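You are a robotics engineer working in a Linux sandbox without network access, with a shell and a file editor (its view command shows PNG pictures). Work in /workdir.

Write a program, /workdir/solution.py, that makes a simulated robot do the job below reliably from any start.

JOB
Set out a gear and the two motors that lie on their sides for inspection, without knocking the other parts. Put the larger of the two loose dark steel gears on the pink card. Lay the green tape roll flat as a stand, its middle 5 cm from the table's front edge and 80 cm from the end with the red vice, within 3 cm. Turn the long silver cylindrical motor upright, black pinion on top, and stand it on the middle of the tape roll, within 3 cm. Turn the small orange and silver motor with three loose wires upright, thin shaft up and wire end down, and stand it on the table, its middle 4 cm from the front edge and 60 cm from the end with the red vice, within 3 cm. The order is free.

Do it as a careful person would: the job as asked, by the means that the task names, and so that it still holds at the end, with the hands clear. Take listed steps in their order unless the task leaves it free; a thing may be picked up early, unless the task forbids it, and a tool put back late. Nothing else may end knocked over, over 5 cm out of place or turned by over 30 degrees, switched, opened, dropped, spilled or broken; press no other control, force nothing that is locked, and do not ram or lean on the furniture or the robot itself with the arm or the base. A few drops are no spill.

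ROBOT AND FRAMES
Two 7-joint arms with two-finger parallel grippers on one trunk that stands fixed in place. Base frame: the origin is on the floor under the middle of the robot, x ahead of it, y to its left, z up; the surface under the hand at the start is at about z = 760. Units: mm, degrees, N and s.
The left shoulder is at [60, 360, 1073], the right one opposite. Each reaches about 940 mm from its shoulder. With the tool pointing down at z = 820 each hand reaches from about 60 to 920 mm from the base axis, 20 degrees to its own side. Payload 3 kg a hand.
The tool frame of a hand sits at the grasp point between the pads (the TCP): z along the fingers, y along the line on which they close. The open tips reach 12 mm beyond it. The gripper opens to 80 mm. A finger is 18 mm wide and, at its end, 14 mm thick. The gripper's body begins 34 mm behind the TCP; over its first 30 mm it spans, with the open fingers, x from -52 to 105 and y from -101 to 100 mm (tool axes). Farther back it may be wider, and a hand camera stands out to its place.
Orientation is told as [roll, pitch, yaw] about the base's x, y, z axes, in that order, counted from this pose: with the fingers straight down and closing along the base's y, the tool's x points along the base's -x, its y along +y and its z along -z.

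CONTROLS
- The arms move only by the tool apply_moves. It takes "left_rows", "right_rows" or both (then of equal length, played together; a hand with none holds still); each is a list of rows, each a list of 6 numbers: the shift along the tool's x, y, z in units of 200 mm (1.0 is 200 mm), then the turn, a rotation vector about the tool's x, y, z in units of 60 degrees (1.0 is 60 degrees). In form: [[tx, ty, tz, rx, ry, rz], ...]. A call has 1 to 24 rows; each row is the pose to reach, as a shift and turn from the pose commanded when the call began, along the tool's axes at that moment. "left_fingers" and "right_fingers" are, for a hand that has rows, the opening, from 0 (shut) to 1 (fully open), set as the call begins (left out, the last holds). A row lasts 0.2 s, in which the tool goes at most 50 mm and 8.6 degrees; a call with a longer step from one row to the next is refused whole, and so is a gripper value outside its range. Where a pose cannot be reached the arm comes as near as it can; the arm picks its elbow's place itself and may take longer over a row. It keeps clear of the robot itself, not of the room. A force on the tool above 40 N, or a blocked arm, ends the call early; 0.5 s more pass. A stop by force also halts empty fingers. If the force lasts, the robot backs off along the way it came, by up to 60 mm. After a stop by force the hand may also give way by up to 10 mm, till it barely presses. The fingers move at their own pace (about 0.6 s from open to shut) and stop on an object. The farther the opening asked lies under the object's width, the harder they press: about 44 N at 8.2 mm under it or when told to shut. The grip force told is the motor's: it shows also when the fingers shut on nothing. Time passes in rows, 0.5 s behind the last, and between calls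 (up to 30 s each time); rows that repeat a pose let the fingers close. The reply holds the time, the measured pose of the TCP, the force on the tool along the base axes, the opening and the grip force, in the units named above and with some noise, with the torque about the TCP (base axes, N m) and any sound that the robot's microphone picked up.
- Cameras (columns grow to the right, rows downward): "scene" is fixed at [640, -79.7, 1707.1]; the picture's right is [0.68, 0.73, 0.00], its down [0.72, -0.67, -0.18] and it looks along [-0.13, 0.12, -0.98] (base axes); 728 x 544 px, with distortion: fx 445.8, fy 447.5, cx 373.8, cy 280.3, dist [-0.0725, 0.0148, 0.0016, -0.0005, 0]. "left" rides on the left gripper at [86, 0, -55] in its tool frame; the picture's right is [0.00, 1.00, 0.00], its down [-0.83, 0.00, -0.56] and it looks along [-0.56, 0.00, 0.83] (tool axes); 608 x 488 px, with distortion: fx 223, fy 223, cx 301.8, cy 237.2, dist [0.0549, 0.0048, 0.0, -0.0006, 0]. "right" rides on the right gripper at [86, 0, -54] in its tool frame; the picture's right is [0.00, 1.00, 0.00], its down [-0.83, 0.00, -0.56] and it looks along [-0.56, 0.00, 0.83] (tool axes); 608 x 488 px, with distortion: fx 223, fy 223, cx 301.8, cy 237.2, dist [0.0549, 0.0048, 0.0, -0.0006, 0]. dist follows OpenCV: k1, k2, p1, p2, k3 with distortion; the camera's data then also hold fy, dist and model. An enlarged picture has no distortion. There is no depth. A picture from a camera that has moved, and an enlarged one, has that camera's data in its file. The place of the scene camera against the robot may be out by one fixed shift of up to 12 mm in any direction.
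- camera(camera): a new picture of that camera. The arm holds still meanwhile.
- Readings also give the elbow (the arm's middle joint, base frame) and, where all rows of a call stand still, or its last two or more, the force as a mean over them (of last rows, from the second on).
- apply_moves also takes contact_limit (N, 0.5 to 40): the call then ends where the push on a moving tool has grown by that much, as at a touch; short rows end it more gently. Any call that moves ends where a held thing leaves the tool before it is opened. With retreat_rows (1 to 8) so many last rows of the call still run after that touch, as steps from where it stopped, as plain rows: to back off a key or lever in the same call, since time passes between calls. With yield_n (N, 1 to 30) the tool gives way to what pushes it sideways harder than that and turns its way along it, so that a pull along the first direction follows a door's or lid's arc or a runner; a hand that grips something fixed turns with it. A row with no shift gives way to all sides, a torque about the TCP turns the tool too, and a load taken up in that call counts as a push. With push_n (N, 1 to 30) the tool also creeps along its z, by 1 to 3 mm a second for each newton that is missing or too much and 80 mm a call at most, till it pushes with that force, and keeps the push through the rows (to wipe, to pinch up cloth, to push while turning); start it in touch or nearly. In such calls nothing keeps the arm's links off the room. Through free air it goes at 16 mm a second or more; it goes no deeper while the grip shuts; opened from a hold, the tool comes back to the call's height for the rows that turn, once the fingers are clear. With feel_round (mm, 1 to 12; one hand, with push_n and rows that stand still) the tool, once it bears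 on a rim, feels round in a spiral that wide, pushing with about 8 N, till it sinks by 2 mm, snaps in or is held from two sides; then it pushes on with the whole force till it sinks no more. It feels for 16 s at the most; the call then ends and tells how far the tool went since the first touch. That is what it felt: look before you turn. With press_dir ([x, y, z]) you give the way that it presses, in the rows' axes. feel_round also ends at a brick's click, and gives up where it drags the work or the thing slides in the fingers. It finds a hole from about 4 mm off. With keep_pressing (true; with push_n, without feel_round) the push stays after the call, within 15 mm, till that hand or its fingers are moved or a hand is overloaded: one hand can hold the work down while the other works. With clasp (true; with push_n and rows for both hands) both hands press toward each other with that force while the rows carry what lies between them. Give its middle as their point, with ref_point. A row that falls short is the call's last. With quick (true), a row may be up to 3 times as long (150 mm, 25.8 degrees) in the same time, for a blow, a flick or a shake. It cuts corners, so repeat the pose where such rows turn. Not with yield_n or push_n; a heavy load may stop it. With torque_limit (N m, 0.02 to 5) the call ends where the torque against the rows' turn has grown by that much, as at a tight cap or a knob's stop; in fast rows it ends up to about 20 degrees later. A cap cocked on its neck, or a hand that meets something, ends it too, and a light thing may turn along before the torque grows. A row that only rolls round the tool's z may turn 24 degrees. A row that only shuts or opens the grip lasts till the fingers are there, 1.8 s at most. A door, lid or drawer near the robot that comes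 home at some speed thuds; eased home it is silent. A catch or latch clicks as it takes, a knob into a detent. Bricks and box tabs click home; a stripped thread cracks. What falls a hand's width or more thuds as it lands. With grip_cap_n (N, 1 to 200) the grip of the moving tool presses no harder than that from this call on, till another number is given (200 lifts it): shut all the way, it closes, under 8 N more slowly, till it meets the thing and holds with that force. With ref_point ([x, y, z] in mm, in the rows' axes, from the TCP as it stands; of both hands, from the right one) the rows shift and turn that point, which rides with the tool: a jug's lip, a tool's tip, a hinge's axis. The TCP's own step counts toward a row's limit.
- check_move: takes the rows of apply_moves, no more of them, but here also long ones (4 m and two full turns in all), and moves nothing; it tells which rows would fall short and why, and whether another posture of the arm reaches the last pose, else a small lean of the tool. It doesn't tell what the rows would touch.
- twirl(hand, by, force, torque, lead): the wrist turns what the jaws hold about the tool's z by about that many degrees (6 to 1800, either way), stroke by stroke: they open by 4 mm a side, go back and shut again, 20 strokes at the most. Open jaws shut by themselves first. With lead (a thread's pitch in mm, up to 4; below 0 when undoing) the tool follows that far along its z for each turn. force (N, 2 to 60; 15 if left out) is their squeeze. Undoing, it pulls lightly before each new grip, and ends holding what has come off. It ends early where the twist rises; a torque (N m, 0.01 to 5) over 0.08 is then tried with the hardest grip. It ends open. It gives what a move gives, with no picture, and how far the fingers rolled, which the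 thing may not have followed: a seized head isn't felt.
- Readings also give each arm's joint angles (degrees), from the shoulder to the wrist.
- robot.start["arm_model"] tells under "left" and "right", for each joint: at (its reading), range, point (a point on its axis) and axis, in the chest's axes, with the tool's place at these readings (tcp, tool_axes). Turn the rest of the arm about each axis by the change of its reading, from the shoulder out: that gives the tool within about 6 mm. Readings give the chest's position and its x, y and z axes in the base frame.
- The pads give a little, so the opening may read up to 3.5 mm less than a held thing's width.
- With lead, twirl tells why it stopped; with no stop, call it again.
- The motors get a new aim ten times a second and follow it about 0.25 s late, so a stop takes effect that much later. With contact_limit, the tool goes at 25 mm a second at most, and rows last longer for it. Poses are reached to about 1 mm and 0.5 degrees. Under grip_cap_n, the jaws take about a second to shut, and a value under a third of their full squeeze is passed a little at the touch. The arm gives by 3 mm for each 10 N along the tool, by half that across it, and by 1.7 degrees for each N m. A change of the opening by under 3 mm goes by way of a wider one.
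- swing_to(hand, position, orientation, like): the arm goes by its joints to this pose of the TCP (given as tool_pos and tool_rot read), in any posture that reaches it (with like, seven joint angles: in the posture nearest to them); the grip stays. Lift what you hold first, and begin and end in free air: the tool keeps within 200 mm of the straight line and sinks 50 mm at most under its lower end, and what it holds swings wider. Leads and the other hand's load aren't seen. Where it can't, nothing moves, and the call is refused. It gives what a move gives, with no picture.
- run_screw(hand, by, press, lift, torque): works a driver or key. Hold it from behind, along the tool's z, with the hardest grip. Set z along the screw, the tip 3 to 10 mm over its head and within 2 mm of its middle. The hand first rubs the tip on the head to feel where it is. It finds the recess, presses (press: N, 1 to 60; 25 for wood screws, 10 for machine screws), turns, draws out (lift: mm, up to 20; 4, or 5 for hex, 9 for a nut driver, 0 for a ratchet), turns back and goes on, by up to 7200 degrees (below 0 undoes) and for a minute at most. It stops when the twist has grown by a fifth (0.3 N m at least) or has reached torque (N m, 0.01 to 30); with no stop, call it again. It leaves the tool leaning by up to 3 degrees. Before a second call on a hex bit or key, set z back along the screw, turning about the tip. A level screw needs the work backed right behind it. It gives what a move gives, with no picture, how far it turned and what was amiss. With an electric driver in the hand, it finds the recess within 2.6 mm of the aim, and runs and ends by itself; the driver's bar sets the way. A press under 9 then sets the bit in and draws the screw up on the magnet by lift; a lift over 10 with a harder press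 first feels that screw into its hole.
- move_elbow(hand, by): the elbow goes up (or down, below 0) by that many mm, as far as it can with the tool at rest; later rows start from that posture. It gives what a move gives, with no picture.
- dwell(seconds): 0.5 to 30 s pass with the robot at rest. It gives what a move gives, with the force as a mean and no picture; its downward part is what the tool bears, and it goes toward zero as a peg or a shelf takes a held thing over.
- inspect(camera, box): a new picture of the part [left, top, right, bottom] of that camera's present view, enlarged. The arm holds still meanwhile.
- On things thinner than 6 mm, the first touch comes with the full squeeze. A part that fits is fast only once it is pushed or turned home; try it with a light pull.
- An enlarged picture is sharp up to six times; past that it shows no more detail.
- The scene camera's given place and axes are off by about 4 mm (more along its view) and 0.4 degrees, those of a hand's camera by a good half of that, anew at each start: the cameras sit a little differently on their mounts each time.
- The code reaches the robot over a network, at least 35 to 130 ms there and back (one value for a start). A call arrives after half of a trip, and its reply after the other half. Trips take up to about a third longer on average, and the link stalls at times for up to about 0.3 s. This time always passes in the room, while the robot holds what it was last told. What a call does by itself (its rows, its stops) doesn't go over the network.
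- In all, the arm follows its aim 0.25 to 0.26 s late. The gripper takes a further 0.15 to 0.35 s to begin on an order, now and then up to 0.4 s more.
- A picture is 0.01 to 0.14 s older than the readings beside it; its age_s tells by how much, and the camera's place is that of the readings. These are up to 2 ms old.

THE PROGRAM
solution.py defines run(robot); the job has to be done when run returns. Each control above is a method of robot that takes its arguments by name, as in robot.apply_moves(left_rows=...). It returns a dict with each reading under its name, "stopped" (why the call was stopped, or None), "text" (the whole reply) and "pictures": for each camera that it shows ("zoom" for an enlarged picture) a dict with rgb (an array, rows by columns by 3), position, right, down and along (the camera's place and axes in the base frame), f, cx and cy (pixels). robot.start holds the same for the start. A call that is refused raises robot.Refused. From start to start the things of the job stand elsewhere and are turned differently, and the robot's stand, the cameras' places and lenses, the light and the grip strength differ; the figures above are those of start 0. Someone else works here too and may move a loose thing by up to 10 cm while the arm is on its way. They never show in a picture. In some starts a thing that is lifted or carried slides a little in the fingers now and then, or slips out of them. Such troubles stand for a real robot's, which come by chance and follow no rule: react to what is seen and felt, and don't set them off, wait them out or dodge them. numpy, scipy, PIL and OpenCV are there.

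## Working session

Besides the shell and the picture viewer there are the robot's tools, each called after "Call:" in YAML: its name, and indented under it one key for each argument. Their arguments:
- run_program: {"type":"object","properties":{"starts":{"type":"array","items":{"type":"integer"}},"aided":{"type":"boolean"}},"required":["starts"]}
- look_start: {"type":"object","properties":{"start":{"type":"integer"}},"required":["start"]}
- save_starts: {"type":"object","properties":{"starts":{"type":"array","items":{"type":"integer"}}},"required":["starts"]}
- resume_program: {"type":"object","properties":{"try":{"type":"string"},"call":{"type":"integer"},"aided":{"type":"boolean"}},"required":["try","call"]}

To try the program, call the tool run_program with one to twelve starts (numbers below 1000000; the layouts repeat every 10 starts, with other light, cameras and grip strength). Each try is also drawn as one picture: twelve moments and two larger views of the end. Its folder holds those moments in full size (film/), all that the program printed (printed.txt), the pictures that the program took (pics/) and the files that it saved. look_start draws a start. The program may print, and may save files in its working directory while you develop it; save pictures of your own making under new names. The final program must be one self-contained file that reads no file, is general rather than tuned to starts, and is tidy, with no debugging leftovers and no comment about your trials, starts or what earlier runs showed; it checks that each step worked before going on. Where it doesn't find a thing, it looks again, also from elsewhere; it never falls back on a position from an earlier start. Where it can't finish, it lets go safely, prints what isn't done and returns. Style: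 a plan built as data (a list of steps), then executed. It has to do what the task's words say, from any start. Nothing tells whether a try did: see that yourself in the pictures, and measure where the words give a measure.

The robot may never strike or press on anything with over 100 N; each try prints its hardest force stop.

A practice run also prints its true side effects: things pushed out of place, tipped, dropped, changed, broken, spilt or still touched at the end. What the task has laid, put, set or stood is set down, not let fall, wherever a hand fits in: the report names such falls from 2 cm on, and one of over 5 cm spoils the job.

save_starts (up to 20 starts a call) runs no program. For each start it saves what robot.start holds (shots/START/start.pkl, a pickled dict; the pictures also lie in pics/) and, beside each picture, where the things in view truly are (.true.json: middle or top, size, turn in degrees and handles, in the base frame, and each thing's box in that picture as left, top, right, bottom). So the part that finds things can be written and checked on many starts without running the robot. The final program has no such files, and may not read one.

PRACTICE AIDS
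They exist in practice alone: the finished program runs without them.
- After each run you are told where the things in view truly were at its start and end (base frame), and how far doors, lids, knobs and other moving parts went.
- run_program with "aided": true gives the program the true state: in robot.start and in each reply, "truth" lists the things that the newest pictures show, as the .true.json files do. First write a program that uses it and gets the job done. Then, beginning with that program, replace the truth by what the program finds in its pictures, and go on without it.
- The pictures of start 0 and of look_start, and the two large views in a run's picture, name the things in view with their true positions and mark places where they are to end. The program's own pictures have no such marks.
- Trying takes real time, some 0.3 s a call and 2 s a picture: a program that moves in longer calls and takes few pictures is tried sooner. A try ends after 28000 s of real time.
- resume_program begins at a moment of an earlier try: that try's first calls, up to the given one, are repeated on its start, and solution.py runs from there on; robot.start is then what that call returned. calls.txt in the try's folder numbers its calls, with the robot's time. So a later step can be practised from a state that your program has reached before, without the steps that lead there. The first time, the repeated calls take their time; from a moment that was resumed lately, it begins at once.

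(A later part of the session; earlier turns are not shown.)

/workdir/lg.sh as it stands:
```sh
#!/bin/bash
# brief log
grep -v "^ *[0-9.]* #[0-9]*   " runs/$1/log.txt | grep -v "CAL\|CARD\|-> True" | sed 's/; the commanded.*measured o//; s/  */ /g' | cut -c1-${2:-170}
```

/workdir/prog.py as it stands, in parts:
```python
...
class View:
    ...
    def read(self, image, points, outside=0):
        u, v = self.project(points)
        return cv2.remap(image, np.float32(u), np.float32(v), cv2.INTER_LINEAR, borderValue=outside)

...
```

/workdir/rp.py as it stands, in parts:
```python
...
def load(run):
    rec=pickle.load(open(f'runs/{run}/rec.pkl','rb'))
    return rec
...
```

```bash
cd /workdir && sed -n 720,1091p prog.py
```

```text
                onward = self.grips(Pose(spot, direction(azimuth)), True)
                if onward:
                    extra = cost + onward[0].cost + (azimuth / 35) ** 2
                    options += [self.option(grip, spot, azimuth - level.azimuth, False, extra)
                                for grip, level in zip(grips, levels)]
        return options

    def way(self, grip, place):
        """The poses along which to carry the thing, low and clear of other things and of the table's edge."""
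        tipping, leaning = abs(place[4] - grip.hand[4]) > 30, 8 < abs(self.pose.elevation) < 82
        first = at_height(grip.hand, max(grip.hand[2] + LIFT + 10 * leaning, TABLE + 42 * tipping))
        last = at_height(place, max(place[2] + LIFT, TABLE + 42 * tipping))
        level = Rotation.align_vectors([self.pose.axis], [UP])[0]
        load = self.pose.centre + level.apply(np.vstack([ring(self.shape.radius, end, 8) for end in self.shape.ends]))
        points = np.vstack([hand_points(grip.width), (load - grip.hand[:3]) @ frame_of(grip.hand)])
        low, high = np.minimum(first, last), np.maximum(first, last)
        stops = grid(low - 140, high + 140, 25.0, high[2] - TABLE).reshape(-1, 3)
        ways = []
        for share in (0, 0.5, 1):
            turn = first[3:] + share * (last - first)[3:]
            costs = np.array([grip.arm.strain(np.r_[stop, turn]) for stop in stops]) / 5
            for end in (first, last):
                length = apart(stops, end) + np.linalg.norm(turn - end[3:])
                for t in np.linspace(0.05, 0.95, 10):
                    middles = end[:3] + t * (stops - end[:3])
                    risk = self.risk(middles[:, None] + points @ frame_of(end + t * np.r_[0, 0, 0, turn - end[3:]]).T)
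                    costs += (0.5 + risk + np.exp((90 - self.table.depth(middles)) / 25)) * length / 1000
            ways.append((costs.min(), np.r_[stops[costs.argmin()], turn]))
        return [first, min(ways, key=lambda way: way[0])[1], last]


# ---------------------------------------------------------------- doing the job

class Job:
    def __init__(self, robot):
        self.robot = robot
        self.arms = [Arm(robot, 'left', 1), Arm(robot, 'right', -1)]
        self.scene = Camera(robot, 'scene')
        self.busy_arm = self.table = self.card = self.overview = self.doubted = None
        self.known, self.done = {}, {}
        self.transfers = 0

    # Looking

    def use(self, arm):
        """Lets one arm have the space over the table."""
        for other in self.arms:
            if other is not arm or (arm.twist > 45 and not arm.shut):
                other.park()
        self.busy_arm = arm
        return arm

    def lookouts(self, x):
        """Takes each hand in turn along the table, high up with its camera looking down."""
        for arm in self.arms:
            for y in (150, 320, 480):
                self.use(arm).travel(hand_pose((x, y * arm.side, 1080), 25, 0))
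                yield arm, np.array([x, y * arm.side, TABLE])

    def survey(self):
        """Finds the table's edges, and how each camera is placed and tinted."""
        views, best = {camera: [] for camera in [self.scene] + [arm.camera for arm in self.arms]}, {}
        for x in (600, 520, 680):
            for arm, below in self.lookouts(x):
                if best.get(arm, 0) < 0.6:
                    error, score = camera_error(arm.camera.zoom(arm.pose[:3], 55), *arm.camera.mount())
                    if score > best.get(arm, 0.3):
                        best[arm], arm.camera.error = score, arm.camera.error + error
                views[arm.camera].append(arm.camera.wide(below))
            self.table = find_table(sum(views.values(), []))
            if self.table:
                break
        else:
            raise Missing('the edges of the table were not found')
        self.use(None)
        views[self.scene].append(self.scene.wide(self.table.ahead(200)))
        top = grid(self.table.ahead(30, -450), self.table.ahead(180, 450), 5.0)
        for camera, own in views.items():
            camera.tint = np.nanmedian([view.read(view.tone, top, (np.nan,) * 3) + view.tint for view in own], (0, 1, 2))
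        self.card = from_afar = find_card(self.overlook(), *self.table.area)
        with suppress(Missing):
            if from_afar is not None and apart(self.find_card(), from_afar) < 28:
                self.scene.error, self.overview = self.card - from_afar, None

    def overlook(self):
        """The scene camera's views of the table, taken anew after anything may have moved."""
        if self.overview is None:
            self.use(None)
            self.overview = [self.scene.zoom(self.table.ahead(210, y), 280) for y in (-330, 0, 330)]
        return self.overview

    def searches(self):
        """Cameras with their views of the table: the scene camera, then the hands from place after place."""
        yield self.scene, self.overlook()
        for x in (560, 680):
            for arm, below in self.lookouts(x):
                yield arm.camera, [arm.camera.zoom(below, 230)]

    def close_views(self, point, radius, offsets=((70, 0), (0, 55), (0, -55))):
        arm = self.use(min(self.arms, key=lambda arm: apart(point, arm.shoulder) - 150 * (arm is self.busy_arm)))
        yaw = bearing(point - arm.shoulder)
        over = np.r_[point[:2], OVER_VICE if apart(point, self.table.vice) < 330 else OVER_PARTS]
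        views = []
        for back, aside in offsets:
            hands = [hand_pose(over - (back + less) * direction(yaw) + aside * direction(yaw + 90), 5 - 0.4 * less, yaw)
                     for less in range(0, 125, 5)]
            with suppress(OutOfReach):
                arm.travel(next((hand for hand in hands if arm.stretch(hand) < FULL_STRETCH - 40), hands[-1]))
            views.append(arm.camera.zoom(point, radius))
        return views

    def find_card(self):
        guesses = (find_card(views, *self.table.area) for _, views in self.searches())
        for guess in chain([self.card], guesses):
            for _ in range(3):
                if guess is None:
                    break
                self.card = find_card(self.close_views(guess, 120, [(50, 0)]), guess - 160, guess + 160)
                if self.card is not None and apart(self.card, guess) < 30:
                    return self.card
                guess, self.overview = self.card, None
        raise Missing('the pink card was not found')

    def guesses(self, thing):
        """Places where the thing may be: where it was last, then what looks like it from afar."""
        shape = SHAPES[thing]
        if thing in self.known:
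            yield self.known[thing].centre
            self.overview = None
        for camera, views in self.searches():
            spots = []
            for pose in sorted(sum((locate(shape, [view], *self.table.area, 400) for view in views), []), key=by_score):
                if len(spots) < 4 and pose.score > 0.25 and all(apart(pose.centre, spot) > 40 for spot in spots):
                    spots.append(pose.centre)
            poses = [locate(shape, [camera.zoom(spot, 80)], spot - 40, spot + 40)[0] for spot in spots]
            yield from (pose.centre for pose in sorted(poses, key=by_score) if pose.score > LIKELY)

    def find(self, thing):
        shape, visited = SHAPES[thing], []
        for guess in self.guesses(thing):
            if sum(apart(guess, spot) < 30 for spot in visited) > 2:
                continue
            visited.append(guess)
            pose = measure(shape, self.close_views(guess, 75), guess)
            if pose.score > 0.3 and apart(pose.centre, guess) > 25:
                pose = measure(shape, self.close_views(pose.centre, 75), pose.centre)
                self.overview = None
            if pose.score > shape.sure:
                self.known[thing] = pose
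                return pose
        raise Missing(f'the {shape.name} was not found')

    # Handling

    def planner(self, thing):
        return Planner(self.arms, self.table, self.overlook(), SHAPES[thing], self.known[thing])

    def pick_up(self, shape, pose, grip):
        arm = grip.arm
        arm.travel(grip.above, grip.opening)
        if arm.move(grip.ready, pace=5, limit=3):
            raise Trouble('something is in the way of the hand')
        seen = fit(shape, [arm.camera.zoom(pose.centre, 60)], pose.centre[None], pose.axis[None], UP)[0]
        confirmed = self.doubted is not None and apart(self.doubted, pose.centre) < 4
        if seen.score < 0.34 or (not confirmed and (seen.score < 0.47 or apart(seen.centre, pose.centre) > 5)):
            self.doubted = pose.centre
            raise Trouble(f'the {shape.name} is not seen where it was')
        if arm.move(backed(grip.hand, 5), pace=4, limit=3):
            raise Trouble('something is in the way of the fingers')
        arm.move(grip.hand, pace=1, limit=2)
        arm.fingers(0)
        if abs(arm.gap - grip.width) > 3:
            raise Trouble(f'the fingers did not get hold of the {shape.name}')

    @staticmethod
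    def carry(grip, hands):
        """Carries in short legs, and feels after each whether the fingers have closed farther."""
        arm, width = grip.arm, min(grip.arm.gap, grip.width)
        for hand in hands:
            way = hand - arm.aim
            legs = int(max(np.linalg.norm(way[:3]) / 90, np.linalg.norm(way[3:]) / 35)) + 1
            for left in reversed(range(legs)):
                arm.move(hand - way * left / legs, pace=20)
                if arm.gap < width - 1.3:
                    raise Trouble('the load slipped in the fingers')

    @staticmethod
    def in_hand(shape, view, arm, expected):
        """The pose of a held thing, which may have slid and turned between the pads."""
        frame, slides = frame_of(arm.pose), range(-18, 19, 3)
        centres = [expected.centre + frame @ (x, 0, z) for x in slides for z in slides]
        axes = [expected.axis + turn * np.cross(frame[:, 1], expected.axis) for turn in (-0.4, -0.2, 0, 0.2, 0.4)]
        return fit(shape, [view], np.repeat(centres, len(axes), 0), unit(np.tile(axes, (len(centres), 1))), frame[:, 1])[0]

    def stand_on_table(self, shape, grip, expected, centre):
        arm = grip.arm
        seen = self.in_hand(shape, arm.camera.zoom(arm.pose[:3], 50), arm, expected)
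        moved = np.linalg.norm(seen.centre - expected.centre) > 4 or seen.elevation < 80
        place = placing(arm.pose, seen if moved and seen.score > SURE else expected, centre, arm.aim[5], True)
        if moved:
            self.carry(grip, [at_height(place, max(arm.aim[2], place[2] + 5))])
        arm.lower(place[2] - 8)

    def watching(self, arm, hand):
        """The other arm, and the pose from which it sees from the side what this hand holds."""
        watcher = self.arms[arm is self.arms[0]]
        aside = direction(hand[5] + 90 * watcher.side)
        return watcher, hand_pose(np.r_[hand[:2] + 250 * aside[:2], OVER_PARTS], -22, bearing(-aside))

    def seat_on_tape(self, shape, grip, expected, centre):
        """Lowers a motor's terminals into the roll's hole while the other hand watches. Tells whether they went in."""
        arm, start, roll = grip.arm, grip.arm.pose, self.known['tape']
        watcher, lookout = self.watching(arm, arm.aim)
        with suppress(OutOfReach):
            watcher.travel(lookout)
        for sidestep in (0, 0, 3, -3):
            view, held = watcher.camera.zoom(centre, 75), carried(expected, start, arm.pose)
            seen, seen_roll = self.in_hand(shape, view, arm, held), self.in_hand(SHAPES['tape'], view, arm, roll)
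            error = seen_roll.centre - roll.centre
            if seen_roll.score < SURE or np.linalg.norm(error) > 9:
                break
            if seen.score > LIKELY:
                held = Pose(seen.centre - error, seen.axis)
            place = placing(arm.pose, held, centre + sidestep * frame_of(start)[:, 1], arm.aim[5], True)
            self.carry(grip, [at_height(place, place[2] + 9)])
            arm.lower(place[2] - 6)
            if arm.pose[2] < place[2] + 2.5:
                return True
            self.carry(grip, [at_height(place, place[2] + LIFT)])
        return False

    def choose(self, planner, options):
        """The grip, way and placing pose of the best option that the arm can follow, or None."""
        options = sorted((option for option in options if np.isfinite(option.cost)), key=lambda option: option.cost)
        for _ in range(16):
            if not options:
                break
            grip, place = options[0].grip, options[0].place
            arm, approach, way = self.use(grip.arm), [grip.above, grip.ready, grip.hand], planner.way(grip, place)
            if arm.can_follow([*approach, *way, place, backed(place, 45)]):
                return grip, way, place
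            if arm.can_follow(approach):
                options = [other for other in options if other.grip.arm is not arm or abs(other.place - place).max() > 8]
            else:
                options = [other for other in options if other.grip is not grip]
        return None

    def transfer(self, thing, planner, options, on_tape=False):
        """Moves the thing by one of these options. False if none will do."""
        if on_tape:
            for option in options:
                watcher, lookout = self.watching(option.grip.arm, option.place)
                option.cost += watcher.strain(lookout) / 3
        choice = self.choose(planner, options)
        if choice is None:
            return False
        grip, way, place = choice
        shape, pose, arm = SHAPES[thing], self.known[thing], grip.arm
        self.transfers += 1
        self.overview = None
        self.pick_up(shape, pose, grip)
        taken, goal = arm.pose, carried(pose, grip.hand, place)
        try:
            self.carry(grip, way)
        finally:
            self.known[thing] = carried(pose, taken, arm.pose)
        if on_tape:
            if not self.seat_on_tape(shape, grip, self.known[thing], goal.centre):
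                self.use(arm)
                self.carry(grip, way[::-1])
                arm.lower(grip.hand[2] - 6)
                goal = pose
        elif goal.standing and not pose.standing:
            self.stand_on_table(shape, grip, self.known[thing], goal.centre)
        else:
            arm.lower(place[2] - 6)
        self.known[thing] = goal
        arm.let_go()
        return True

    def stage(self, thing, towards):
        """Moves the thing into the open, clear of the places where things are to end."""
        reserved = [self.table.spot(*step.place) for step in PLAN if isinstance(step.place, tuple)]
        reserved += [] if self.card is None else [self.card]
        planner = self.planner(thing)
        if not self.transfer(thing, planner, planner.staging_options(reserved, towards)):
            raise Missing(f'no way was found to reach the {SHAPES[thing].name}')

    def withdraw(self):
        """After a mishap: sets down whatever is still held and takes the hands up."""
        self.overview = None
        for arm in self.arms:
            with suppress(Trouble, self.robot.Refused):
                if arm.shut and arm.gap > 1:
                    arm.lower(TABLE)
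            with suppress(Trouble, self.robot.Refused):
                if arm.shut:
                    arm.let_go()
                elif arm.aim[2] < TABLE + 100:
                    arm.move(backed(arm.aim, 45), pace=12)
            with suppress(Trouble, self.robot.Refused):
                arm.travel(at_height(arm.aim, max(arm.aim[2], OVER_PARTS)))

    # Following the plan

    def goal(self, step):
        """Where the middle of the step's thing belongs."""
        if step.place == 'card':
            ground = self.find_card()
        elif step.place == 'tape':
            ground = self.known['tape'].centre + SHAPES['tape'].ends[1] * UP
        else:
            ground = self.table.spot(*step.place) + OFF_THE_EDGE * self.table.inward
        return ground - SHAPES[step.thing].ends[0] * UP

    def advance(self, step):
        """Tells whether the step is seen to be done; if it is not, makes one transfer towards it."""
        if step.place == 'tape' and not self.advance(next(other for other in PLAN if other.thing == 'tape')):
            return False
        pose = self.find(step.thing)
        if step.place == 'open':
            if pose.standing or self.planner(step.thing).room(pose.centre) > step.margin:
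                return True
            self.stage(step.thing, self.known.get('tape', pose).centre)
            return False
        goal = self.goal(step)
        if apart(pose.centre, goal) < step.margin and abs(pose.centre[2] - goal[2]) < 3.5 and pose.elevation > 82:
            return True
        for thing, other in self.known.items():
            on_top = apart(other.centre, pose.centre) < 45 and other.centre[2] > pose.centre[2] + 12
            if thing not in (step.thing, step.place) and (on_top or apart(other.centre, goal) < 75):
                self.stage(thing, self.find(thing).centre)
                return False
        planner = self.planner(step.thing)
        if not self.transfer(step.thing, planner, planner.standing_options(goal), step.place == 'tape'):
            self.stage(step.thing, goal)
        return False

    def accomplish(self, step):
        for _ in range(TRIES):
            try:
                if self.advance(step):
                    return True
            except (Trouble, self.robot.Refused) as trouble:
                print(f'{step.text}: {trouble}')
                self.withdraw()
                if isinstance(trouble, Missing):
                    break
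        return False

    def execute(self, plan):
        """Goes through the plan until a whole round finds nothing to move."""
        self.survey()
        for _ in range(ROUNDS):
            before = self.transfers
            for step in plan:
                self.done[step] = self.accomplish(step)
            if self.transfers == before:
                break


def run(robot):
    job = Job(robot)
    try:
        job.execute(PLAN)
    except Exception as error:
        print(f'Stopped early: {error!r}')
        job.withdraw()
    for arm in job.arms:
        with suppress(Trouble, robot.Refused):
            arm.park()
    print('\n'.join(f'Not done: {step.text}' for step in PLAN if not job.done.get(step)) or 'All steps are done.')
```

```bash
cd /workdir && ls runs | tail -12; ./lg.sh 015_start67; ./lg.sh 015_start66; ls runs/015_start66
```

```text
014_start57
014_start59
015_start60
015_start61
015_start62
015_start63
015_start64
015_start65
015_start66
015_start67
015_start68
015_start69
 15.1 #16 TABLE (array([400., 631., 760.]), -0.0)
 36.1 #39 MEASURE large gear [464.4 53.2 764. ] az -4 el 90 s 0.69 from [465.1 53.3 764. ]
 43.8 #43 WAY right cost 0.0 w 51 grip [464. 53. 772. 0. 0. 45.] via [599. 63. 784. 0. 0. 45.] place [671. 71. 772. 0. 0. 40.] room 261
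 52.6 #48 PRE [463.8 53. 764. ] az -7 el 90 s 0.65 [-0.5 -0.2 0. ]
 66.8 #56 LOWER True to 766.0 at [670.9 71.5 772.5 -0.1 0. 40.2] gap 51.3
 69.9 #58 STEP gear card -> False
 75.1 #65 MEASURE large gear [671.1 71.6 764. ] az -2 el 90 s 0.63 from [671. 71. 764.]
 91.1 #80 MEASURE tape roll [ 472.7 -269.5 769.5] az 9 el 90 s 0.79 from [ 474.1 -265.7 769.5]
 95.9 #82 WAY left cost 0.1 w 62 grip [ 473. -270. 772. 0. 0. -60.] via [ 518. -210. 784. 0. 0. -50.] place [ 458. -169. 772. 0. 0. -50.] room 226
 106.5 #88 PRE [ 472.8 -269.3 769.5] az 7 el 90 s 0.82 [0.1 0.2 0. ]
 119.3 #95 LOWER True to 766.0 at [ 456.7 -169.4 771.8 -0.2 0.2 -50.1] gap 61.1
 122.6 #97 STEP tape (50, 800) -> False
 136.5 #106 MEASURE tape roll [ 456.8 -169.9 769.5] az -0 el 90 s 0.78 from [ 458. -169. 769.5]
 153.1 #122 MEASURE long motor [ 723.7 -131. 778.5] az 1 el 0 s 0.55 from [ 722.1 -128.6 778.5]
 153.1 #122 WAY right cost 5.9 w 37 grip [ 724. -131. 778. 0. -24. 1.] via [ 695. -125. 790. 0. -24. 1.] place [ 560. -310. 778. 0. -24. 0.] room 67
 161.5 #127 PRE [ 725.5 -130.6 778.5] az 2 el 0 s 0.60 [1.9 0.4 0. ]
 176.8 #136 LOWER True to 772.5 at [ 559.6 -310.3 778.6 -0.2 -24.1 0. ] gap 36.8
 179.9 #138 STEP long open -> False
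 187.3 #145 MEASURE long motor [ 559.2 -310.8 778.5] az -0 el 0 s 0.56 from [ 560. -310. 778.5]
 204.9 #159 MEASURE small motor [755.5 -50.2 774.5] az 87 el 0 s 0.53 from [753. -48.5 774.5]
 212.1 #161 WAY left cost 3.2 w 48 grip [755. -50. 777. 0. -24. -3.] via [640. -85. 789. 0. -24. -39.] place [580. -70. 777. 0. -24. -75.] room 34
 220.7 #166 PRE [755.4 -49.4 774.5] az 90 el 0 s 0.59 [-0. 0.8 0. ]
 234.6 #174 TROUBLE advance the load slipped in the fingers STEP small (40, 600) -> None
 235.6 #175 LOWER True to 760.0 at [581.2 -69.7 794.5 0.8 -24.4 -75.1] gap 1.5
 256.9 #188 MEASURE small motor [603.9 -77.5 774.5] az 21 el 0 s 0.52 from [582.5 -71.6 792. ]
 265.2 #193 WAY right cost 7.4 w 28 grip [604. -77. 777. 0. 45. 21.] via [731. -17. 802. 0. 0. 1.] place [446. 32. 781. 0. -45. -20.] room 40
 265.2 #194 CHECK right hand would fall short: row 3, 4, 5, 6, 7 (row 3: the arm is stretched; short by 16.0 mm and 1.0 degrees; another posture of the arm reaches the la
 265.2 #195 CHECK right hand would fall short: row 8, 9, 10, 11, 12, 13, 14, 15, 16, 17, 18, 19 (row 8: the arm is stretched; short by 17.0 mm and 1.0 degrees; another po
 265.2 #195 WAY left cost 2.9 w 48 grip [604. -77. 777. 0. -12. -69.] via [525. 8. 789. 0. -12. -69.] place [540. 170. 777. 0. -12. -90.] room 40
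 274.8 #200 PRE [603.4 -77.6 774.5] az 23 el 0 s 0.59 [-0.5 -0.2 0. ]
 290.7 #209 LOWER True to 771.0 at [539.3 170.5 777.1 -0.1 -12.1 -89.8] gap 47.7
 293.6 #211 STEP small (40, 600) -> False
 301.0 #218 MEASURE small motor [537.1 172.3 774.5] az -0 el 0 s 0.52 from [540. 170. 774.5]
 307.6 #223 WAY left cost 0.1 w 28 grip [537. 172. 777. 0. 45. -0.] via [556. 65. 802. 0. -45. 30.] place [446. 30. 781. 0. -45. 30.] room 143
 315.7 #228 PRE [537.6 172.3 774.5] az 0 el 0 s 0.60 [ 0.4 -0. 0. ]
 331.2 #238 INHAND [449. 32.4 800. ] az 28 el 89 s 0.57 expected [448.1 31.9 802.2] az -133 el 90 s 0.00
 336.6 #240 LOWER True to 773.1 at [445.8 29.9 784.3 0.1 -45. 30. ] gap 27.0
 339.7 #242 STEP small (40, 600) -> False
 357.5 #252 MEASURE small motor [450.1 31. 781. ] az 14 el 90 s 0.51 from [448. 31. 781.]
 373.1 #261 MEASURE tape roll [ 456.5 -169.8 769.5] az 1 el 90 s 0.80 from [ 456.8 -169.9 769.5]
 378.4 #267 MEASURE long motor [ 559.4 -310.8 778.5] az -1 el 0 s 0.55 from [ 559.2 -310.8 778.5]
 383.2 #272 WAY right cost 0.0 w 37 grip [ 559. -311. 778. 0. 45. -1.] via [ 641. -201. 817. 0. -45. -50.] place [ 456. -170. 805. 0. -45. -50.] room 143
 390.4 #277 PRE [ 559.5 -310.6 778.5] az 1 el 0 s 0.61 [0.1 0.2 0. ]
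 404.3 #284 TROUBLE advance the load slipped in the fingers STEP long tape -> None
 424.5 #297 MEASURE tape roll [ 456.7 -169.8 769.5] az 1 el 90 s 0.80 from [ 456.5 -169.8 769.5]
 429.7 #303 MEASURE long motor [ 686.9 -169.6 805. ] az -7 el 90 s 0.11 from [ 641.7 -200.9 818.7]
 447.7 #319 MEASURE long motor [ 735.9 -503.3 778.5] az 4 el 0 s 0.56 from [ 733.7 -495.5 778.5]
 447.7 #319 WAY right cost 31.1 w 37 grip [ 736. -503. 778. 0. -12. 4.] via [ 595. -343. 790. 0. -12. 4.] place [ 560. -330. 778. 0. -12. 0.] room 35
 455.4 #324 PRE [ 735.4 -503.2 778.5] az 4 el 0 s 0.59 [-0.5 0.1 0. ]
 471.3 #333 LOWER True to 772.5 at [ 561.1 -329.6 778.6 0. -11.8 -0.2] gap 36.7
 474.6 #335 STEP long tape -> False
 482.1 #342 MEASURE tape roll [ 456.7 -169.8 769.5] az -1 el 90 s 0.79 from [ 456.7 -169.8 769.5]
 489.4 #348 MEASURE long motor [ 560.2 -329.2 778.5] az -1 el 0 s 0.55 from [ 560. -330. 778.5]
 494.4 #353 WAY right cost 0.0 w 37 grip [ 560. -329. 778. 0. 45. -1.] via [ 642. -194. 817. 0. -45. -50.] place [ 457. -170. 805. 0. -45. -50.] room 150
 502.0 #358 PRE [ 561.1 -328.7 778.5] az -0 el 0 s 0.68 [0.8 0.4 0. ]
 528.5 #372 INHAND [ 457.8 -170. 820. ] az -48 el 89 s 0.54 expected [ 457.5 -169.6 818.3] az 118 el 90 s 0.00
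 528.5 #372 INHAND [ 457.2 -170.4 769.9] az 130 el 90 s 0.68 expected [ 456.7 -169.8 769.5] az -1 el 90 s 0.79
 532.6 #374 LOWER True to 797.1 at [ 456.5 -170.7 804. -0.2 -45.6 -49.9] gap 36.8
 535.7 #376 STEP long tape -> False
 560.6 #389 MEASURE tape roll [ 456.5 -169.7 769.5] az 3 el 90 s 0.54 from [ 456.7 -169.8 769.5]
 565.6 #395 MEASURE long motor [ 456.8 -171.6 805. ] az -3 el 90 s 0.62 from [ 456.7 -169.8 804.6]
 572.9 #401 MEASURE large gear [670.9 71.4 764. ] az 8 el 90 s 0.63 from [671.1 71.6 764. ]
 580.6 #409 MEASURE tape roll [ 456.6 -169.6 769.5] az -6 el 90 s 0.53 from [ 456.5 -169.7 769.5]
 587.1 #415 MEASURE long motor [ 456.5 -171.6 805. ] az -8 el 90 s 0.63 from [ 456.8 -171.6 805. ]
 594.2 #421 MEASURE small motor [449.8 31.4 781. ] az 10 el 90 s 0.54 from [450.1 31. 781. ]
 601.3 #427 MEASURE tape roll [ 456.4 -169.6 769.5] az -16 el 90 s 0.53 from [ 456.6 -169.6 769.5]
 607.7 #433 MEASURE long motor [ 456.6 -171.5 805. ] az -9 el 90 s 0.61 from [ 456.5 -171.6 805. ]
 613.5 #435 END cpu 73
 15.5 #17 TABLE (array([398.5, 726. , 760. ]), -0.0)
 34.8 #40 MEASURE large gear [512.4 135.9 764. ] az -13 el 90 s 0.66 from [512.2 135.4 764. ]
 37.3 #42 WAY left cost 0.1 w 51 grip [512. 136. 772. 0. 0. -45.] via [572. 146. 784. 0. 0. -58.] place [670. 169. 772. 0. 0. -70.] room 118
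 43.3 #47 PRE [512.4 136.4 764. ] az -17 el 90 s 0.64 [-0. 0.5 0. ]
 57.2 #55 LOWER True to 766.0 at [669.5 168.6 772.9 0. 0. -70. ] gap 50.7
 60.3 #57 STEP gear card -> False
 67.1 #64 MEASURE large gear [668.1 168.3 764. ] az -0 el 90 s 0.61 from [669.5 169. 764. ]
 82.8 #79 MEASURE tape roll [498.4 -16.5 769.5] az -0 el 90 s 0.80 from [497.9 -17.5 769.5]
 89.1 #81 WAY left cost 0.0 w 62 grip [498. -17. 772. 0. 0. -45.] via [491. -64. 784. 0. 0. -50.] place [456. -74. 772. 0. 0. -50.] room 210
 97.5 #86 PRE [498.5 -16.8 769.5] az -0 el 90 s 0.78 [ 0.1 -0.2 0. ]
 109.7 #93 LOWER True to 766.0 at [455.9 -73.6 772.8 0.2 0. -50. ] gap 60.7
 112.8 #95 STEP tape (50, 800) -> False
 118.2 #102 MEASURE tape roll [455.4 -75.2 769.5] az -2 el 90 s 0.79 from [456.5 -74. 769.5]
 137.6 #118 MEASURE long motor [723. -31.3 778.5] az 1 el 0 s 0.56 from [721.7 -32.1 778.5]
 137.6 #118 WAY right cost 9.4 w 37 grip [723. -31. 778. 0. -24. 1.] via [670. -50. 790. 0. -24. 1.] place [ 560. -210. 778. 0. -24. 0.] room 50
 146.1 #123 PRE [725.3 -30.9 778.5] az -2 el 0 s 0.58 [2.3 0.5 0. ]
 161.7 #132 LOWER True to 772.5 at [ 559.9 -210.4 778.3 0. -23.8 -0.1] gap 37.0
 164.8 #134 STEP long open -> False
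 170.8 #141 MEASURE long motor [ 560.8 -211. 778.5] az 1 el 0 s 0.56 from [ 560. -210. 778.5]
 190.0 #157 MEASURE small motor [754.9 49.2 774.5] az 87 el 0 s 0.60 from [754.4 48.6 774.5]
 190.0 #157 WAY left cost 7.3 w 48 grip [755. 49. 777. 0. -24. -3.] via [620. 15. 789. 0. -24. -3.] place [560. 30. 777. 0. -24. -75.] room 34
 198.4 #162 PRE [755.2 50. 774.5] az 88 el 0 s 0.60 [0.2 0.8 0. ]
 217.5 #172 LOWER True to 771.0 at [560.6 32. 777.3 0.1 -24.3 -75.2] gap 47.6
 221.4 #174 STEP small (40, 600) -> False
 238.3 #185 MEASURE small motor [557.8 30.5 774.5] az 16 el 0 s 0.54 from [560. 30. 774.5]
 245.9 #190 WAY left cost 0.5 w 28 grip [558. 31. 777. 0. 45. 16.] via [530. 116. 802. 0. -45. 40.] place [445. 124. 781. 0. -45. 40.] room 109
 254.8 #195 PRE [558.9 31.5 774.5] az 17 el 0 s 0.62 [1.1 1. 0. ]
 269.4 #204 INHAND [449. 126.2 802.3] az 41 el 87 s 0.53 expected [449. 126.2 802. ] az -150 el 90 s 0.00
 274.3 #205 LOWER True to 773.4 at [444.6 124.4 782.3 0. -45.1 40.1] gap 27.1
 277.6 #207 STEP small (40, 600) -> False
 294.9 #217 MEASURE small motor [450.1 116.4 781. ] az -2 el 90 s 0.52 from [446.5 126. 781. ]
 301.4 #223 MEASURE tape roll [455.2 -75.4 769.5] az 9 el 90 s 0.79 from [455.4 -75.2 769.5]
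 315.2 #232 MEASURE long motor [ 561. -211.3 778.5] az 1 el 0 s 0.56 from [ 560.8 -211. 778.5]
 320.6 #237 WAY right cost 0.1 w 37 grip [ 561. -211. 778. 0. 45. 1.] via [640. -76. 817. 0. -45. -40.] place [455. -75. 805. 0. -45. -40.] room 135
 328.3 #242 PRE [ 562. -211. 778.5] az 1 el 0 s 0.65 [0.9 0.3 0. ]
 353.4 #256 INHAND [452.8 -77.1 817.9] az -55 el 89 s 0.49 expected [454.2 -78.3 815.5] az -108 el 90 s 0.00
 353.4 #256 INHAND [454.1 -74.4 769.9] az -38 el 90 s 0.68 expected [455.2 -75.4 769.5] az 9 el 90 s 0.79
 357.1 #258 LOWER True to 796.5 at [456. -77.2 804.2 0.4 -45.7 -40.2] gap 36.9
 360.3 #260 STEP long tape -> False
 385.2 #273 MEASURE tape roll [455.8 -74.6 769.5] az -2 el 90 s 0.55 from [455.2 -75.4 769.5]
 390.1 #279 MEASURE long motor [455.5 -77.3 805. ] az -6 el 90 s 0.61 from [455.2 -75.4 804.6]
 404.3 #289 MEASURE large gear [668.3 168.4 764. ] az -4 el 90 s 0.62 from [668.1 168.3 764. ]
 411.7 #297 MEASURE tape roll [455.5 -75. 769.5] az -9 el 90 s 0.57 from [455.8 -74.6 769.5]
 418.8 #305 MEASURE long motor [455.3 -77.9 805. ] az -5 el 90 s 0.61 from [455.5 -77.3 805. ]
 427.1 #312 MEASURE small motor [450.1 116.4 781. ] az -5 el 90 s 0.52 from [450.1 116.4 781. ]
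 434.7 #319 MEASURE tape roll [455.5 -75. 769.5] az -4 el 90 s 0.57 from [455.5 -75. 769.5]
 440.7 #326 MEASURE long motor [455.3 -78.2 805. ] az -16 el 90 s 0.61 from [455.3 -77.9 805. ]
 448.8 #328 END cpu 54
calls.txt
film
film.png
log.txt
pics
printed.txt
rec.pkl
solution.py
```

```bash
cd /workdir && cat rp.py; sed -n '/#20[0-9] /p;/#21[0-7] /p' runs/015_start66/log.txt | cut -c1-200; python - <<'E'
import pickle
r=pickle.load(open('runs/015_start66/rec.pkl','rb'))
for i in range(202,212):
    n,k,o=r[i]
    print(i,n,{a:(b if not a.endswith('rows') else len(b)) for a,b in k.items()},o.get('stopped'),o.get('left_ft_force'),o.get('left_finger_gap'),[l for l in o.get('text','').split('\n') if 'sound' in l or 'hear' in l])
E
python rp.py 015_start66 200 218
```

```text
import pickle, cv2, numpy as np, sys
np.set_printoptions(precision=1,suppress=True,linewidth=200)
def load(run):
    rec=pickle.load(open(f'runs/{run}/rec.pkl','rb'))
    return rec
def pic(rec,i,name=None):
    ps=rec[i][2]['pictures']; p=ps[name] if name else ps.get('zoom') or list(ps.values())[0]
    return dict(p,rgb=cv2.imdecode(p['rgb'],1))
def piclist(rec,a,b):
    return [i for i in range(a,min(b,len(rec))) if rec[i][0] in('inspect','camera')]
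def sheet(ims,out,cols=3,size=500):
    ims=[cv2.resize(im,(size,int(size*im.shape[0]/im.shape[1])),interpolation=cv2.INTER_AREA) for im in ims]
    h=max(i.shape[0] for i in ims); ims=[np.pad(i,((0,h-i.shape[0]),(0,0),(0,0))) for i in ims]
    while len(ims)%cols: ims.append(np.zeros_like(ims[0]))
    cv2.imwrite(out,np.vstack([np.hstack(ims[i:i+cols]) for i in range(0,len(ims),cols)])[...,::-1])
def lab(im,t):
    im=im.copy(); cv2.putText(im,t,(8,40),0,1.2,(255,0,255),3); return im
if __name__=='__main__':
    rec=load(sys.argv[1]); a,b=int(sys.argv[2]),int(sys.argv[3])
    sheet([lab(pic(rec,i)['rgb'],'%d %s'%(i,rec[i][1]['camera'])) for i in piclist(rec,a,b)],'v/s.png',int(sys.argv[4]) if len(sys.argv)>4 else 3,int(sys.argv[5]) if len(sys.argv)>5 else 500)
 264.1 #200   move left [548.1  60.1 802.1  -0.2  14.9  23.6] [ 32  32  -3 114  20  44  38] gap 27.1 
 266.1 #201   move left [539.   86.5 801.8  -0.1 -14.9  32.2] [ 61  30 -28 130  -1  17  70] gap 27.1 
 267.8 #202   move left [530.8 115.2 801.5  -0.1 -45.1  40.1] [100  53 -59 135  -8  14 102] gap 27.1 
 269.4 #203   move left [446.3 124.6 802.4   0.  -45.1  40.1] [116  53 -62 148   4  13  99] gap 27.1 
 269.4 #204   fit [449.  126.2 802.3] az 41 el 87 s 0.53
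 269.4 #204 INHAND [449.  126.2 802.3] az 41 el 87 s 0.53 expected [449.  126.2 802. ] az -150 el 90 s 0.00
 274.3 #205   move left [444.6 124.4 782.3   0.  -45.1  40.1] [114  55 -58 146   5  12 100] gap 27.1 touch
 274.3 #205 LOWER True to 773.4 at [444.6 124.4 782.3   0.  -45.1  40.1] gap 27.1
 276.2 #206   fingers 49 gap 48.8
 277.6 #207   move left [419.8 104.1 813.4  -0.1 -45.1  40.1] [123  51 -64 148   5  18 100] gap 48.8 
 277.6 #207 STEP small (40, 600) -> False
 279.5 #208   move left [418.2 102.7 994.8   0.  -45.   40.1] [ 152   46 -101  150   -1   39   88] gap 80.0 
 283.1 #209   move left [ 599.7  480.7 1079.7   -0.2   24.8   -0.2] [ 131  -22 -134   92  -17   98   -1] gap 80.0 
 287.5 #210   swing [-0.5, 17.0, -11.9, 92.1, -1.8, 95.7, -12.5] None
 291.0 #211   move left [385.4 163.  996.4   0.2   5.1 -31.3] [ 22 -21  10 151   4  55  -3] gap 80.0 
 292.2 #212   move left [389.1 163.7 915.1   0.2   5.2 -31.3] [ 21 -10  10 155   2  40  -2] gap 80.0 
 293.4 #214   move left [476.  173.  914.3   0.1   5.3 -31.3] [ 17   1   7 142  -1  42  -6] gap 80.0 
 294.9 #216   move left [420.2  79.1 914.1   0.1   5.  -31.2] [ 24   1  14 142   0  42   6] gap 80.0 
 294.9 #217   fit [450.1 116.4 781. ] az -2 el 90 s 0.52
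 294.9 #217   locate small motor 3 [450.1 116.4 781. ] az -2 el 90 s 0.52
 294.9 #217   fit [449.1 117.5 782.2] az -42 el 87 s 0.49
 294.9 #217 MEASURE small motor [450.1 116.4 781. ] az -2 el 90 s 0.52 from [446.5 126.  781. ]
 294.9 #217 STEP small (40, 600) -> True
202 apply_moves {'left_rows': 5} None [-0.9, 0.3, -1.1] 27.1 []
203 inspect {'camera': 'left', 'box': [181, 214, 410, 443]} None None None []
204 apply_moves {'left_rows': 24, 'contact_limit': 2} stopped in row 19 (left hand): the force on the tool changed by as much as was asked; the commanded pose now lies on the row's line, as far along as the tool got [0.0, -0.5, 0.3] 27.1 []
205 apply_moves {'left_rows': 4, 'left_fingers': 0.61375} None [0.5, 0.4, 0.4] 48.8 []
206 apply_moves {'left_rows': 4} None [0.1, -0.2, -0.7] 48.8 []
207 apply_moves {'left_rows': 7, 'left_fingers': 1.0} None [1.2, -0.1, 0.1] 80.0 []
208 apply_moves {'left_rows': 15, 'left_fingers': 1.0} None [-0.3, -0.3, 0.1] 80.0 []
209 swing_to {'hand': 'left', 'position': [601.2678547852221, 480.0, 1082.71892336111], 'orientation': [0.0, 25.0, 0.0], 'like': [6.8, 0.3, 2.2, 117.7, 0.0, 62.0, 9.0]} None [0.3, 0.0, 0.1] 80.0 []
210 apply_moves {'left_rows': 14, 'left_fingers': 1.0} None [-0.4, 0.1, -0.1] 80.0 []
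211 apply_moves {'left_rows': 3, 'left_fingers': 1.0} None [-1.1, -0.1, 0.6] 80.0 []
```

View /workdir/v/s.png

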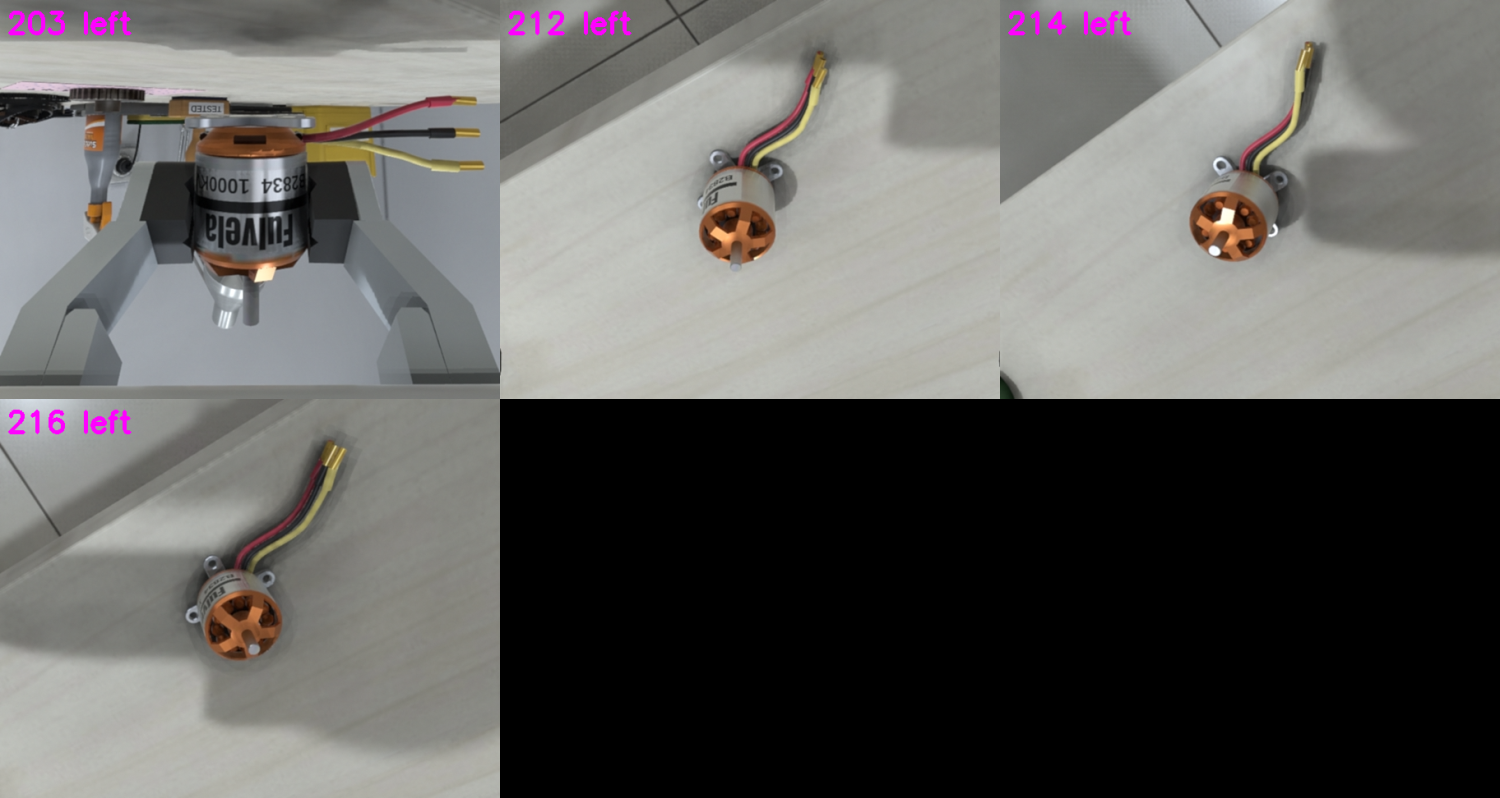

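```bash
cd /workdir && cat > sm.py <<'E'
import glob,re,numpy as np,pickle,sys
np.set_printoptions(precision=1,suppress=True,linewidth=200)
def vec(s): return np.array([float(x) for x in s.split()])
for f in sorted(glob.glob('runs/%s*/log.txt'%(sys.argv[1] if len(sys.argv)>1 else ''))):
    L=open(f).read().split('\n'); st=None
    for l in L:
        m=re.search(r'#(\d+) INHAND \[(.*?)\] az (\S+) el (\S+) s (\S+) expected \[(.*?)\]',l)
        if m and 795<vec(m[6])[2]<808: st=dict(n=int(m[1]),seen=vec(m[2]),exp=vec(m[6]),el=m[4],az=m[3]); continue
        m=re.search(r'LOWER (\w+) to (\S+) at \[(.*?)\]',l)
        if m and st and 'low' not in st: st['low']=vec(m[3]); st['to']=float(m[2])
        m=re.search(r'MEASURE small motor \[(.*?)\] az (\S+) el (\S+) s (\S+) from \[(.*?)\]',l)
        if m and st and 'low' in st:
            d=vec(m[1])-vec(m[5]); y=np.radians(st['low'][5])
            print(f.split('/')[1],st['n'],'el',st['el'],'az-yaw %4.0f'%(float(st['az'])-st['low'][5]),'seen-exp',st['seen']-st['exp'],'dz %.1f'%(st['low'][2]-st['to']-8),'yaw %.0f'%st['low'][5],'shift fwd %.1f left %.1f'%(d[0]*np.cos(y)+d[1]*np.sin(y),-d[0]*np.sin(y)+d[1]*np.cos(y)),'el',m[3]); st=None
E
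python sm.py
```

```text
010_start20 235 el 86 az-yaw    7 seen-exp [ 0.   0.  -1.7] dz 2.0 yaw 20 shift fwd 0.7 left -0.6 el 90
010_start25 241 el 86 az-yaw   -0 seen-exp [-1.2 -0.4 -0.9] dz 1.8 yaw 20 shift fwd -0.0 left -2.1 el 90
011_start31 226 el 86 az-yaw   -3 seen-exp [-0.4 -0.2 -0.6] dz 1.3 yaw 20 shift fwd 2.3 left -3.8 el 90
011_start32 257 el 85 az-yaw    3 seen-exp [-0.1 -0.1 -1.7] dz 1.8 yaw 20 shift fwd -0.3 left -1.1 el 90
011_start33 227 el 86 az-yaw   -1 seen-exp [-0.7 -0.3 -0.9] dz 1.7 yaw 20 shift fwd 0.2 left -2.3 el 90
011_start34 273 el 84 az-yaw    2 seen-exp [ 0.6  0.2 -3.9] dz 3.1 yaw 20 shift fwd 1.0 left 0.4 el 90
011_start36 412 el 87 az-yaw    3 seen-exp [ 0.6  0.3 -2.3] dz 1.5 yaw 30 shift fwd 0.9 left 0.2 el 90
012_start35 254 el 85 az-yaw   -1 seen-exp [ 0.6  0.2 -1.2] dz 1.1 yaw 20 shift fwd -1.9 left 0.4 el 90
012_start37 262 el 86 az-yaw   -1 seen-exp [ 1.6  0.  -2.9] dz 3.3 yaw 0 shift fwd -3.3 left -2.1 el 90
012_start38 233 el 85 az-yaw    0 seen-exp [ 1.2  0.2 -1.6] dz 1.6 yaw 10 shift fwd -0.2 left -1.3 el 90
012_start39 206 el 84 az-yaw   -4 seen-exp [ 0.5  0.5 -2.7] dz 2.8 yaw 40 shift fwd 1.4 left -2.4 el 90
012_start43 239 el 86 az-yaw   -3 seen-exp [ 0.9  0.3 -0.7] dz 1.6 yaw 20 shift fwd 0.1 left -2.0 el 90
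014_start50 236 el 84 az-yaw   -2 seen-exp [ 0.3  0.2 -4.1] dz 0.2 yaw 40 shift fwd 3.8 left 2.2 el 90
014_start51 196 el 88 az-yaw   -7 seen-exp [-1.5 -0.8 -2. ] dz 1.5 yaw 30 shift fwd -0.2 left 0.7 el 90
014_start52 229 el 86 az-yaw   -6 seen-exp [ 1.4  1.2 -0.7] dz 2.1 yaw 40 shift fwd 1.3 left -0.3 el 90
014_start54 214 el 85 az-yaw    1 seen-exp [ 0.4  0.2 -2.1] dz 2.4 yaw 30 shift fwd -0.2 left -1.0 el 90
014_start57 243 el 86 az-yaw   -7 seen-exp [ 1.8 -0.7 -1.5] dz 2.3 yaw -20 shift fwd -4.3 left -3.0 el 90
014_start59 202 el 86 az-yaw    0 seen-exp [-0.9 -0.8 -1. ] dz 1.3 yaw 40 shift fwd -0.4 left -0.5 el 90
015_start60 235 el 85 az-yaw   -6 seen-exp [ 0.1  0.  -0.5] dz 1.2 yaw 30 shift fwd 0.9 left -0.7 el 90
015_start61 228 el 86 az-yaw    1 seen-exp [-0.3 -0.2 -0.6] dz 1.0 yaw 30 shift fwd 0.8 left -0.0 el 90
015_start62 202 el 86 az-yaw    2 seen-exp [-0.3 -0.2 -1.6] dz 1.7 yaw 40 shift fwd -31.5 left -11.3 el 90
015_start63 254 el 84 az-yaw    2 seen-exp [ 0.5  0.3 -4.9] dz 0.5 yaw 40 shift fwd 1.2 left -4.9 el 90
015_start64 206 el 85 az-yaw   -0 seen-exp [ 0.5  0.3 -1.5] dz 2.0 yaw 30 shift fwd 1.1 left -0.7 el 90
015_start65 270 el 86 az-yaw    3 seen-exp [ 1.1  0.6 -2.4] dz 2.7 yaw 30 shift fwd 1.0 left -1.9 el 90
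015_start66 204 el 87 az-yaw    1 seen-exp [0.  0.  0.3] dz 0.9 yaw 40 shift fwd -3.4 left -9.7 el 90
015_start67 238 el 89 az-yaw   -2 seen-exp [ 0.9  0.5 -2.2] dz 3.2 yaw 30 shift fwd 1.8 left -1.1 el 90
015_start68 207 el 85 az-yaw    3 seen-exp [ 0.4  0.2 -0.8] dz 1.0 yaw 30 shift fwd -1.4 left -1.0 el 90
015_start69 221 el 86 az-yaw    1 seen-exp [-0.2 -0.1 -1.3] dz 2.4 yaw 40 shift fwd 0.2 left -1.0 el 90
```

```bash
cd /workdir && ./lg.sh 015_start62 | sed -n '18,48p'; python rp.py 015_start62 190 240 4 420
```

```text
 156.7 #133 STEP long open -> False
 162.3 #140 MEASURE long motor [ 640.9 -290.6 778.5] az -1 el 0 s 0.55 from [ 640. -290. 778.5]
 180.2 #155 MEASURE small motor [855.7 0.1 773.2] az 88 el 0 s 0.55 from [854.8 0.1 774.5]
 180.2 #155 WAY left cost 10.3 w 48 grip [856. 0. 777. 0. -28. -2.] via [720. -40. 790. 0. -28. -2.] place [660. 190. 778. 0. -28. -60.] room 38
 188.1 #160 PRE [856.2 0.3 773.2] az 90 el 0 s 0.61 [0.5 0.2 0. ]
 205.4 #170 LOWER True to 772.3 at [659.1 190.1 778.2 0. -28. -60.1] gap 48.0
 208.6 #172 STEP small (40, 600) -> False
 223.0 #182 MEASURE small motor [657.5 189.2 774.5] az 31 el 0 s 0.52 from [660. 190. 774.5]
 229.6 #187 WAY left cost 0.5 w 28 grip [658. 189. 777. 0. 45. 31.] via [630. 112. 802. 0. -45. 40.] place [545. 77. 781. 0. -45. 40.] room 151
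 237.5 #192 PRE [657.5 188.8 774.5] az 30 el 0 s 0.63 [ 0. -0.4 0. ]
 252.9 #202 INHAND [546.2 79.2 800.4] az 42 el 86 s 0.63 expected [546.5 79.4 802. ] az 130 el 90 s 0.00
 258.6 #204 LOWER True to 773.1 at [544.9 77.2 782.8 0.1 -45.2 40. ] gap 27.1
 261.6 #206 STEP small (40, 600) -> False
 279.1 #216 MEASURE small motor [530.1 50.1 781. ] az -4 el 90 s 0.51 from [547. 79. 781.]
 285.2 #222 MEASURE small motor [530.3 50.2 781. ] az -20 el 90 s 0.55 from [530.1 50.1 781. ]
 292.7 #227 WAY left cost 0.0 w 28 grip [530. 50. 781. 0. 0. -30.] via [540. 60. 793. 0. 0. -30.] place [547. 79. 781. 0. 0. -30.] room 143
 300.9 #232 PRE [530.7 50.3 781. ] az -23 el 90 s 0.57 [0.4 0.1 0. ]
 313.4 #239 LOWER True to 775.0 at [546.8 78.1 781. 0. 0.2 -30.1] gap 27.5
 316.5 #241 STEP small (40, 600) -> False
 321.5 #248 MEASURE small motor [547. 78.2 781. ] az -5 el 90 s 0.53 from [547. 79. 781.]
 327.9 #254 MEASURE tape roll [ 557.1 -120.6 769.5] az -5 el 90 s 0.78 from [ 557.4 -121.8 769.5]
 340.9 #263 MEASURE long motor [ 641.2 -290.6 778.5] az -1 el 0 s 0.54 from [ 640.9 -290.6 778.5]
 346.1 #268 WAY right cost 0.3 w 37 grip [ 641. -291. 778. 0. 45. -1.] via [ 617. -256. 817. 0. -45. -30.] place [ 557. -121. 805. 0. -45. -30.] room 134
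 353.5 #273 PRE [ 641.3 -290.8 778.5] az -0 el 0 s 0.66 [ 0.1 -0.1 0. ]
 375.7 #285 INHAND [ 558.8 -120.1 815.5] az 134 el 89 s 0.52 expected [ 558.5 -120. 815.7] az 60 el 90 s 0.00
 375.7 #285 INHAND [ 557.9 -121. 768.8] az 150 el 90 s 0.64 expected [ 557.1 -120.6 769.5] az -5 el 90 s 0.78
 379.6 #287 LOWER True to 798.5 at [ 557.8 -123.2 805.6 0.1 -44.6 -30.2] gap 36.8
 382.4 #289 STEP long tape -> False
 405.5 #301 MEASURE tape roll [ 557.3 -121.6 769.5] az -18 el 90 s 0.54 from [ 557.1 -120.6 769.5]
 410.4 #307 MEASURE long motor [ 558. -123.5 805. ] az 6 el 90 s 0.62 from [ 557.1 -120.6 804.6]
 418.0 #313 MEASURE large gear [778.3 69. 764. ] az -20 el 90 s 0.63 from [777.7 69.7 764. ]
```

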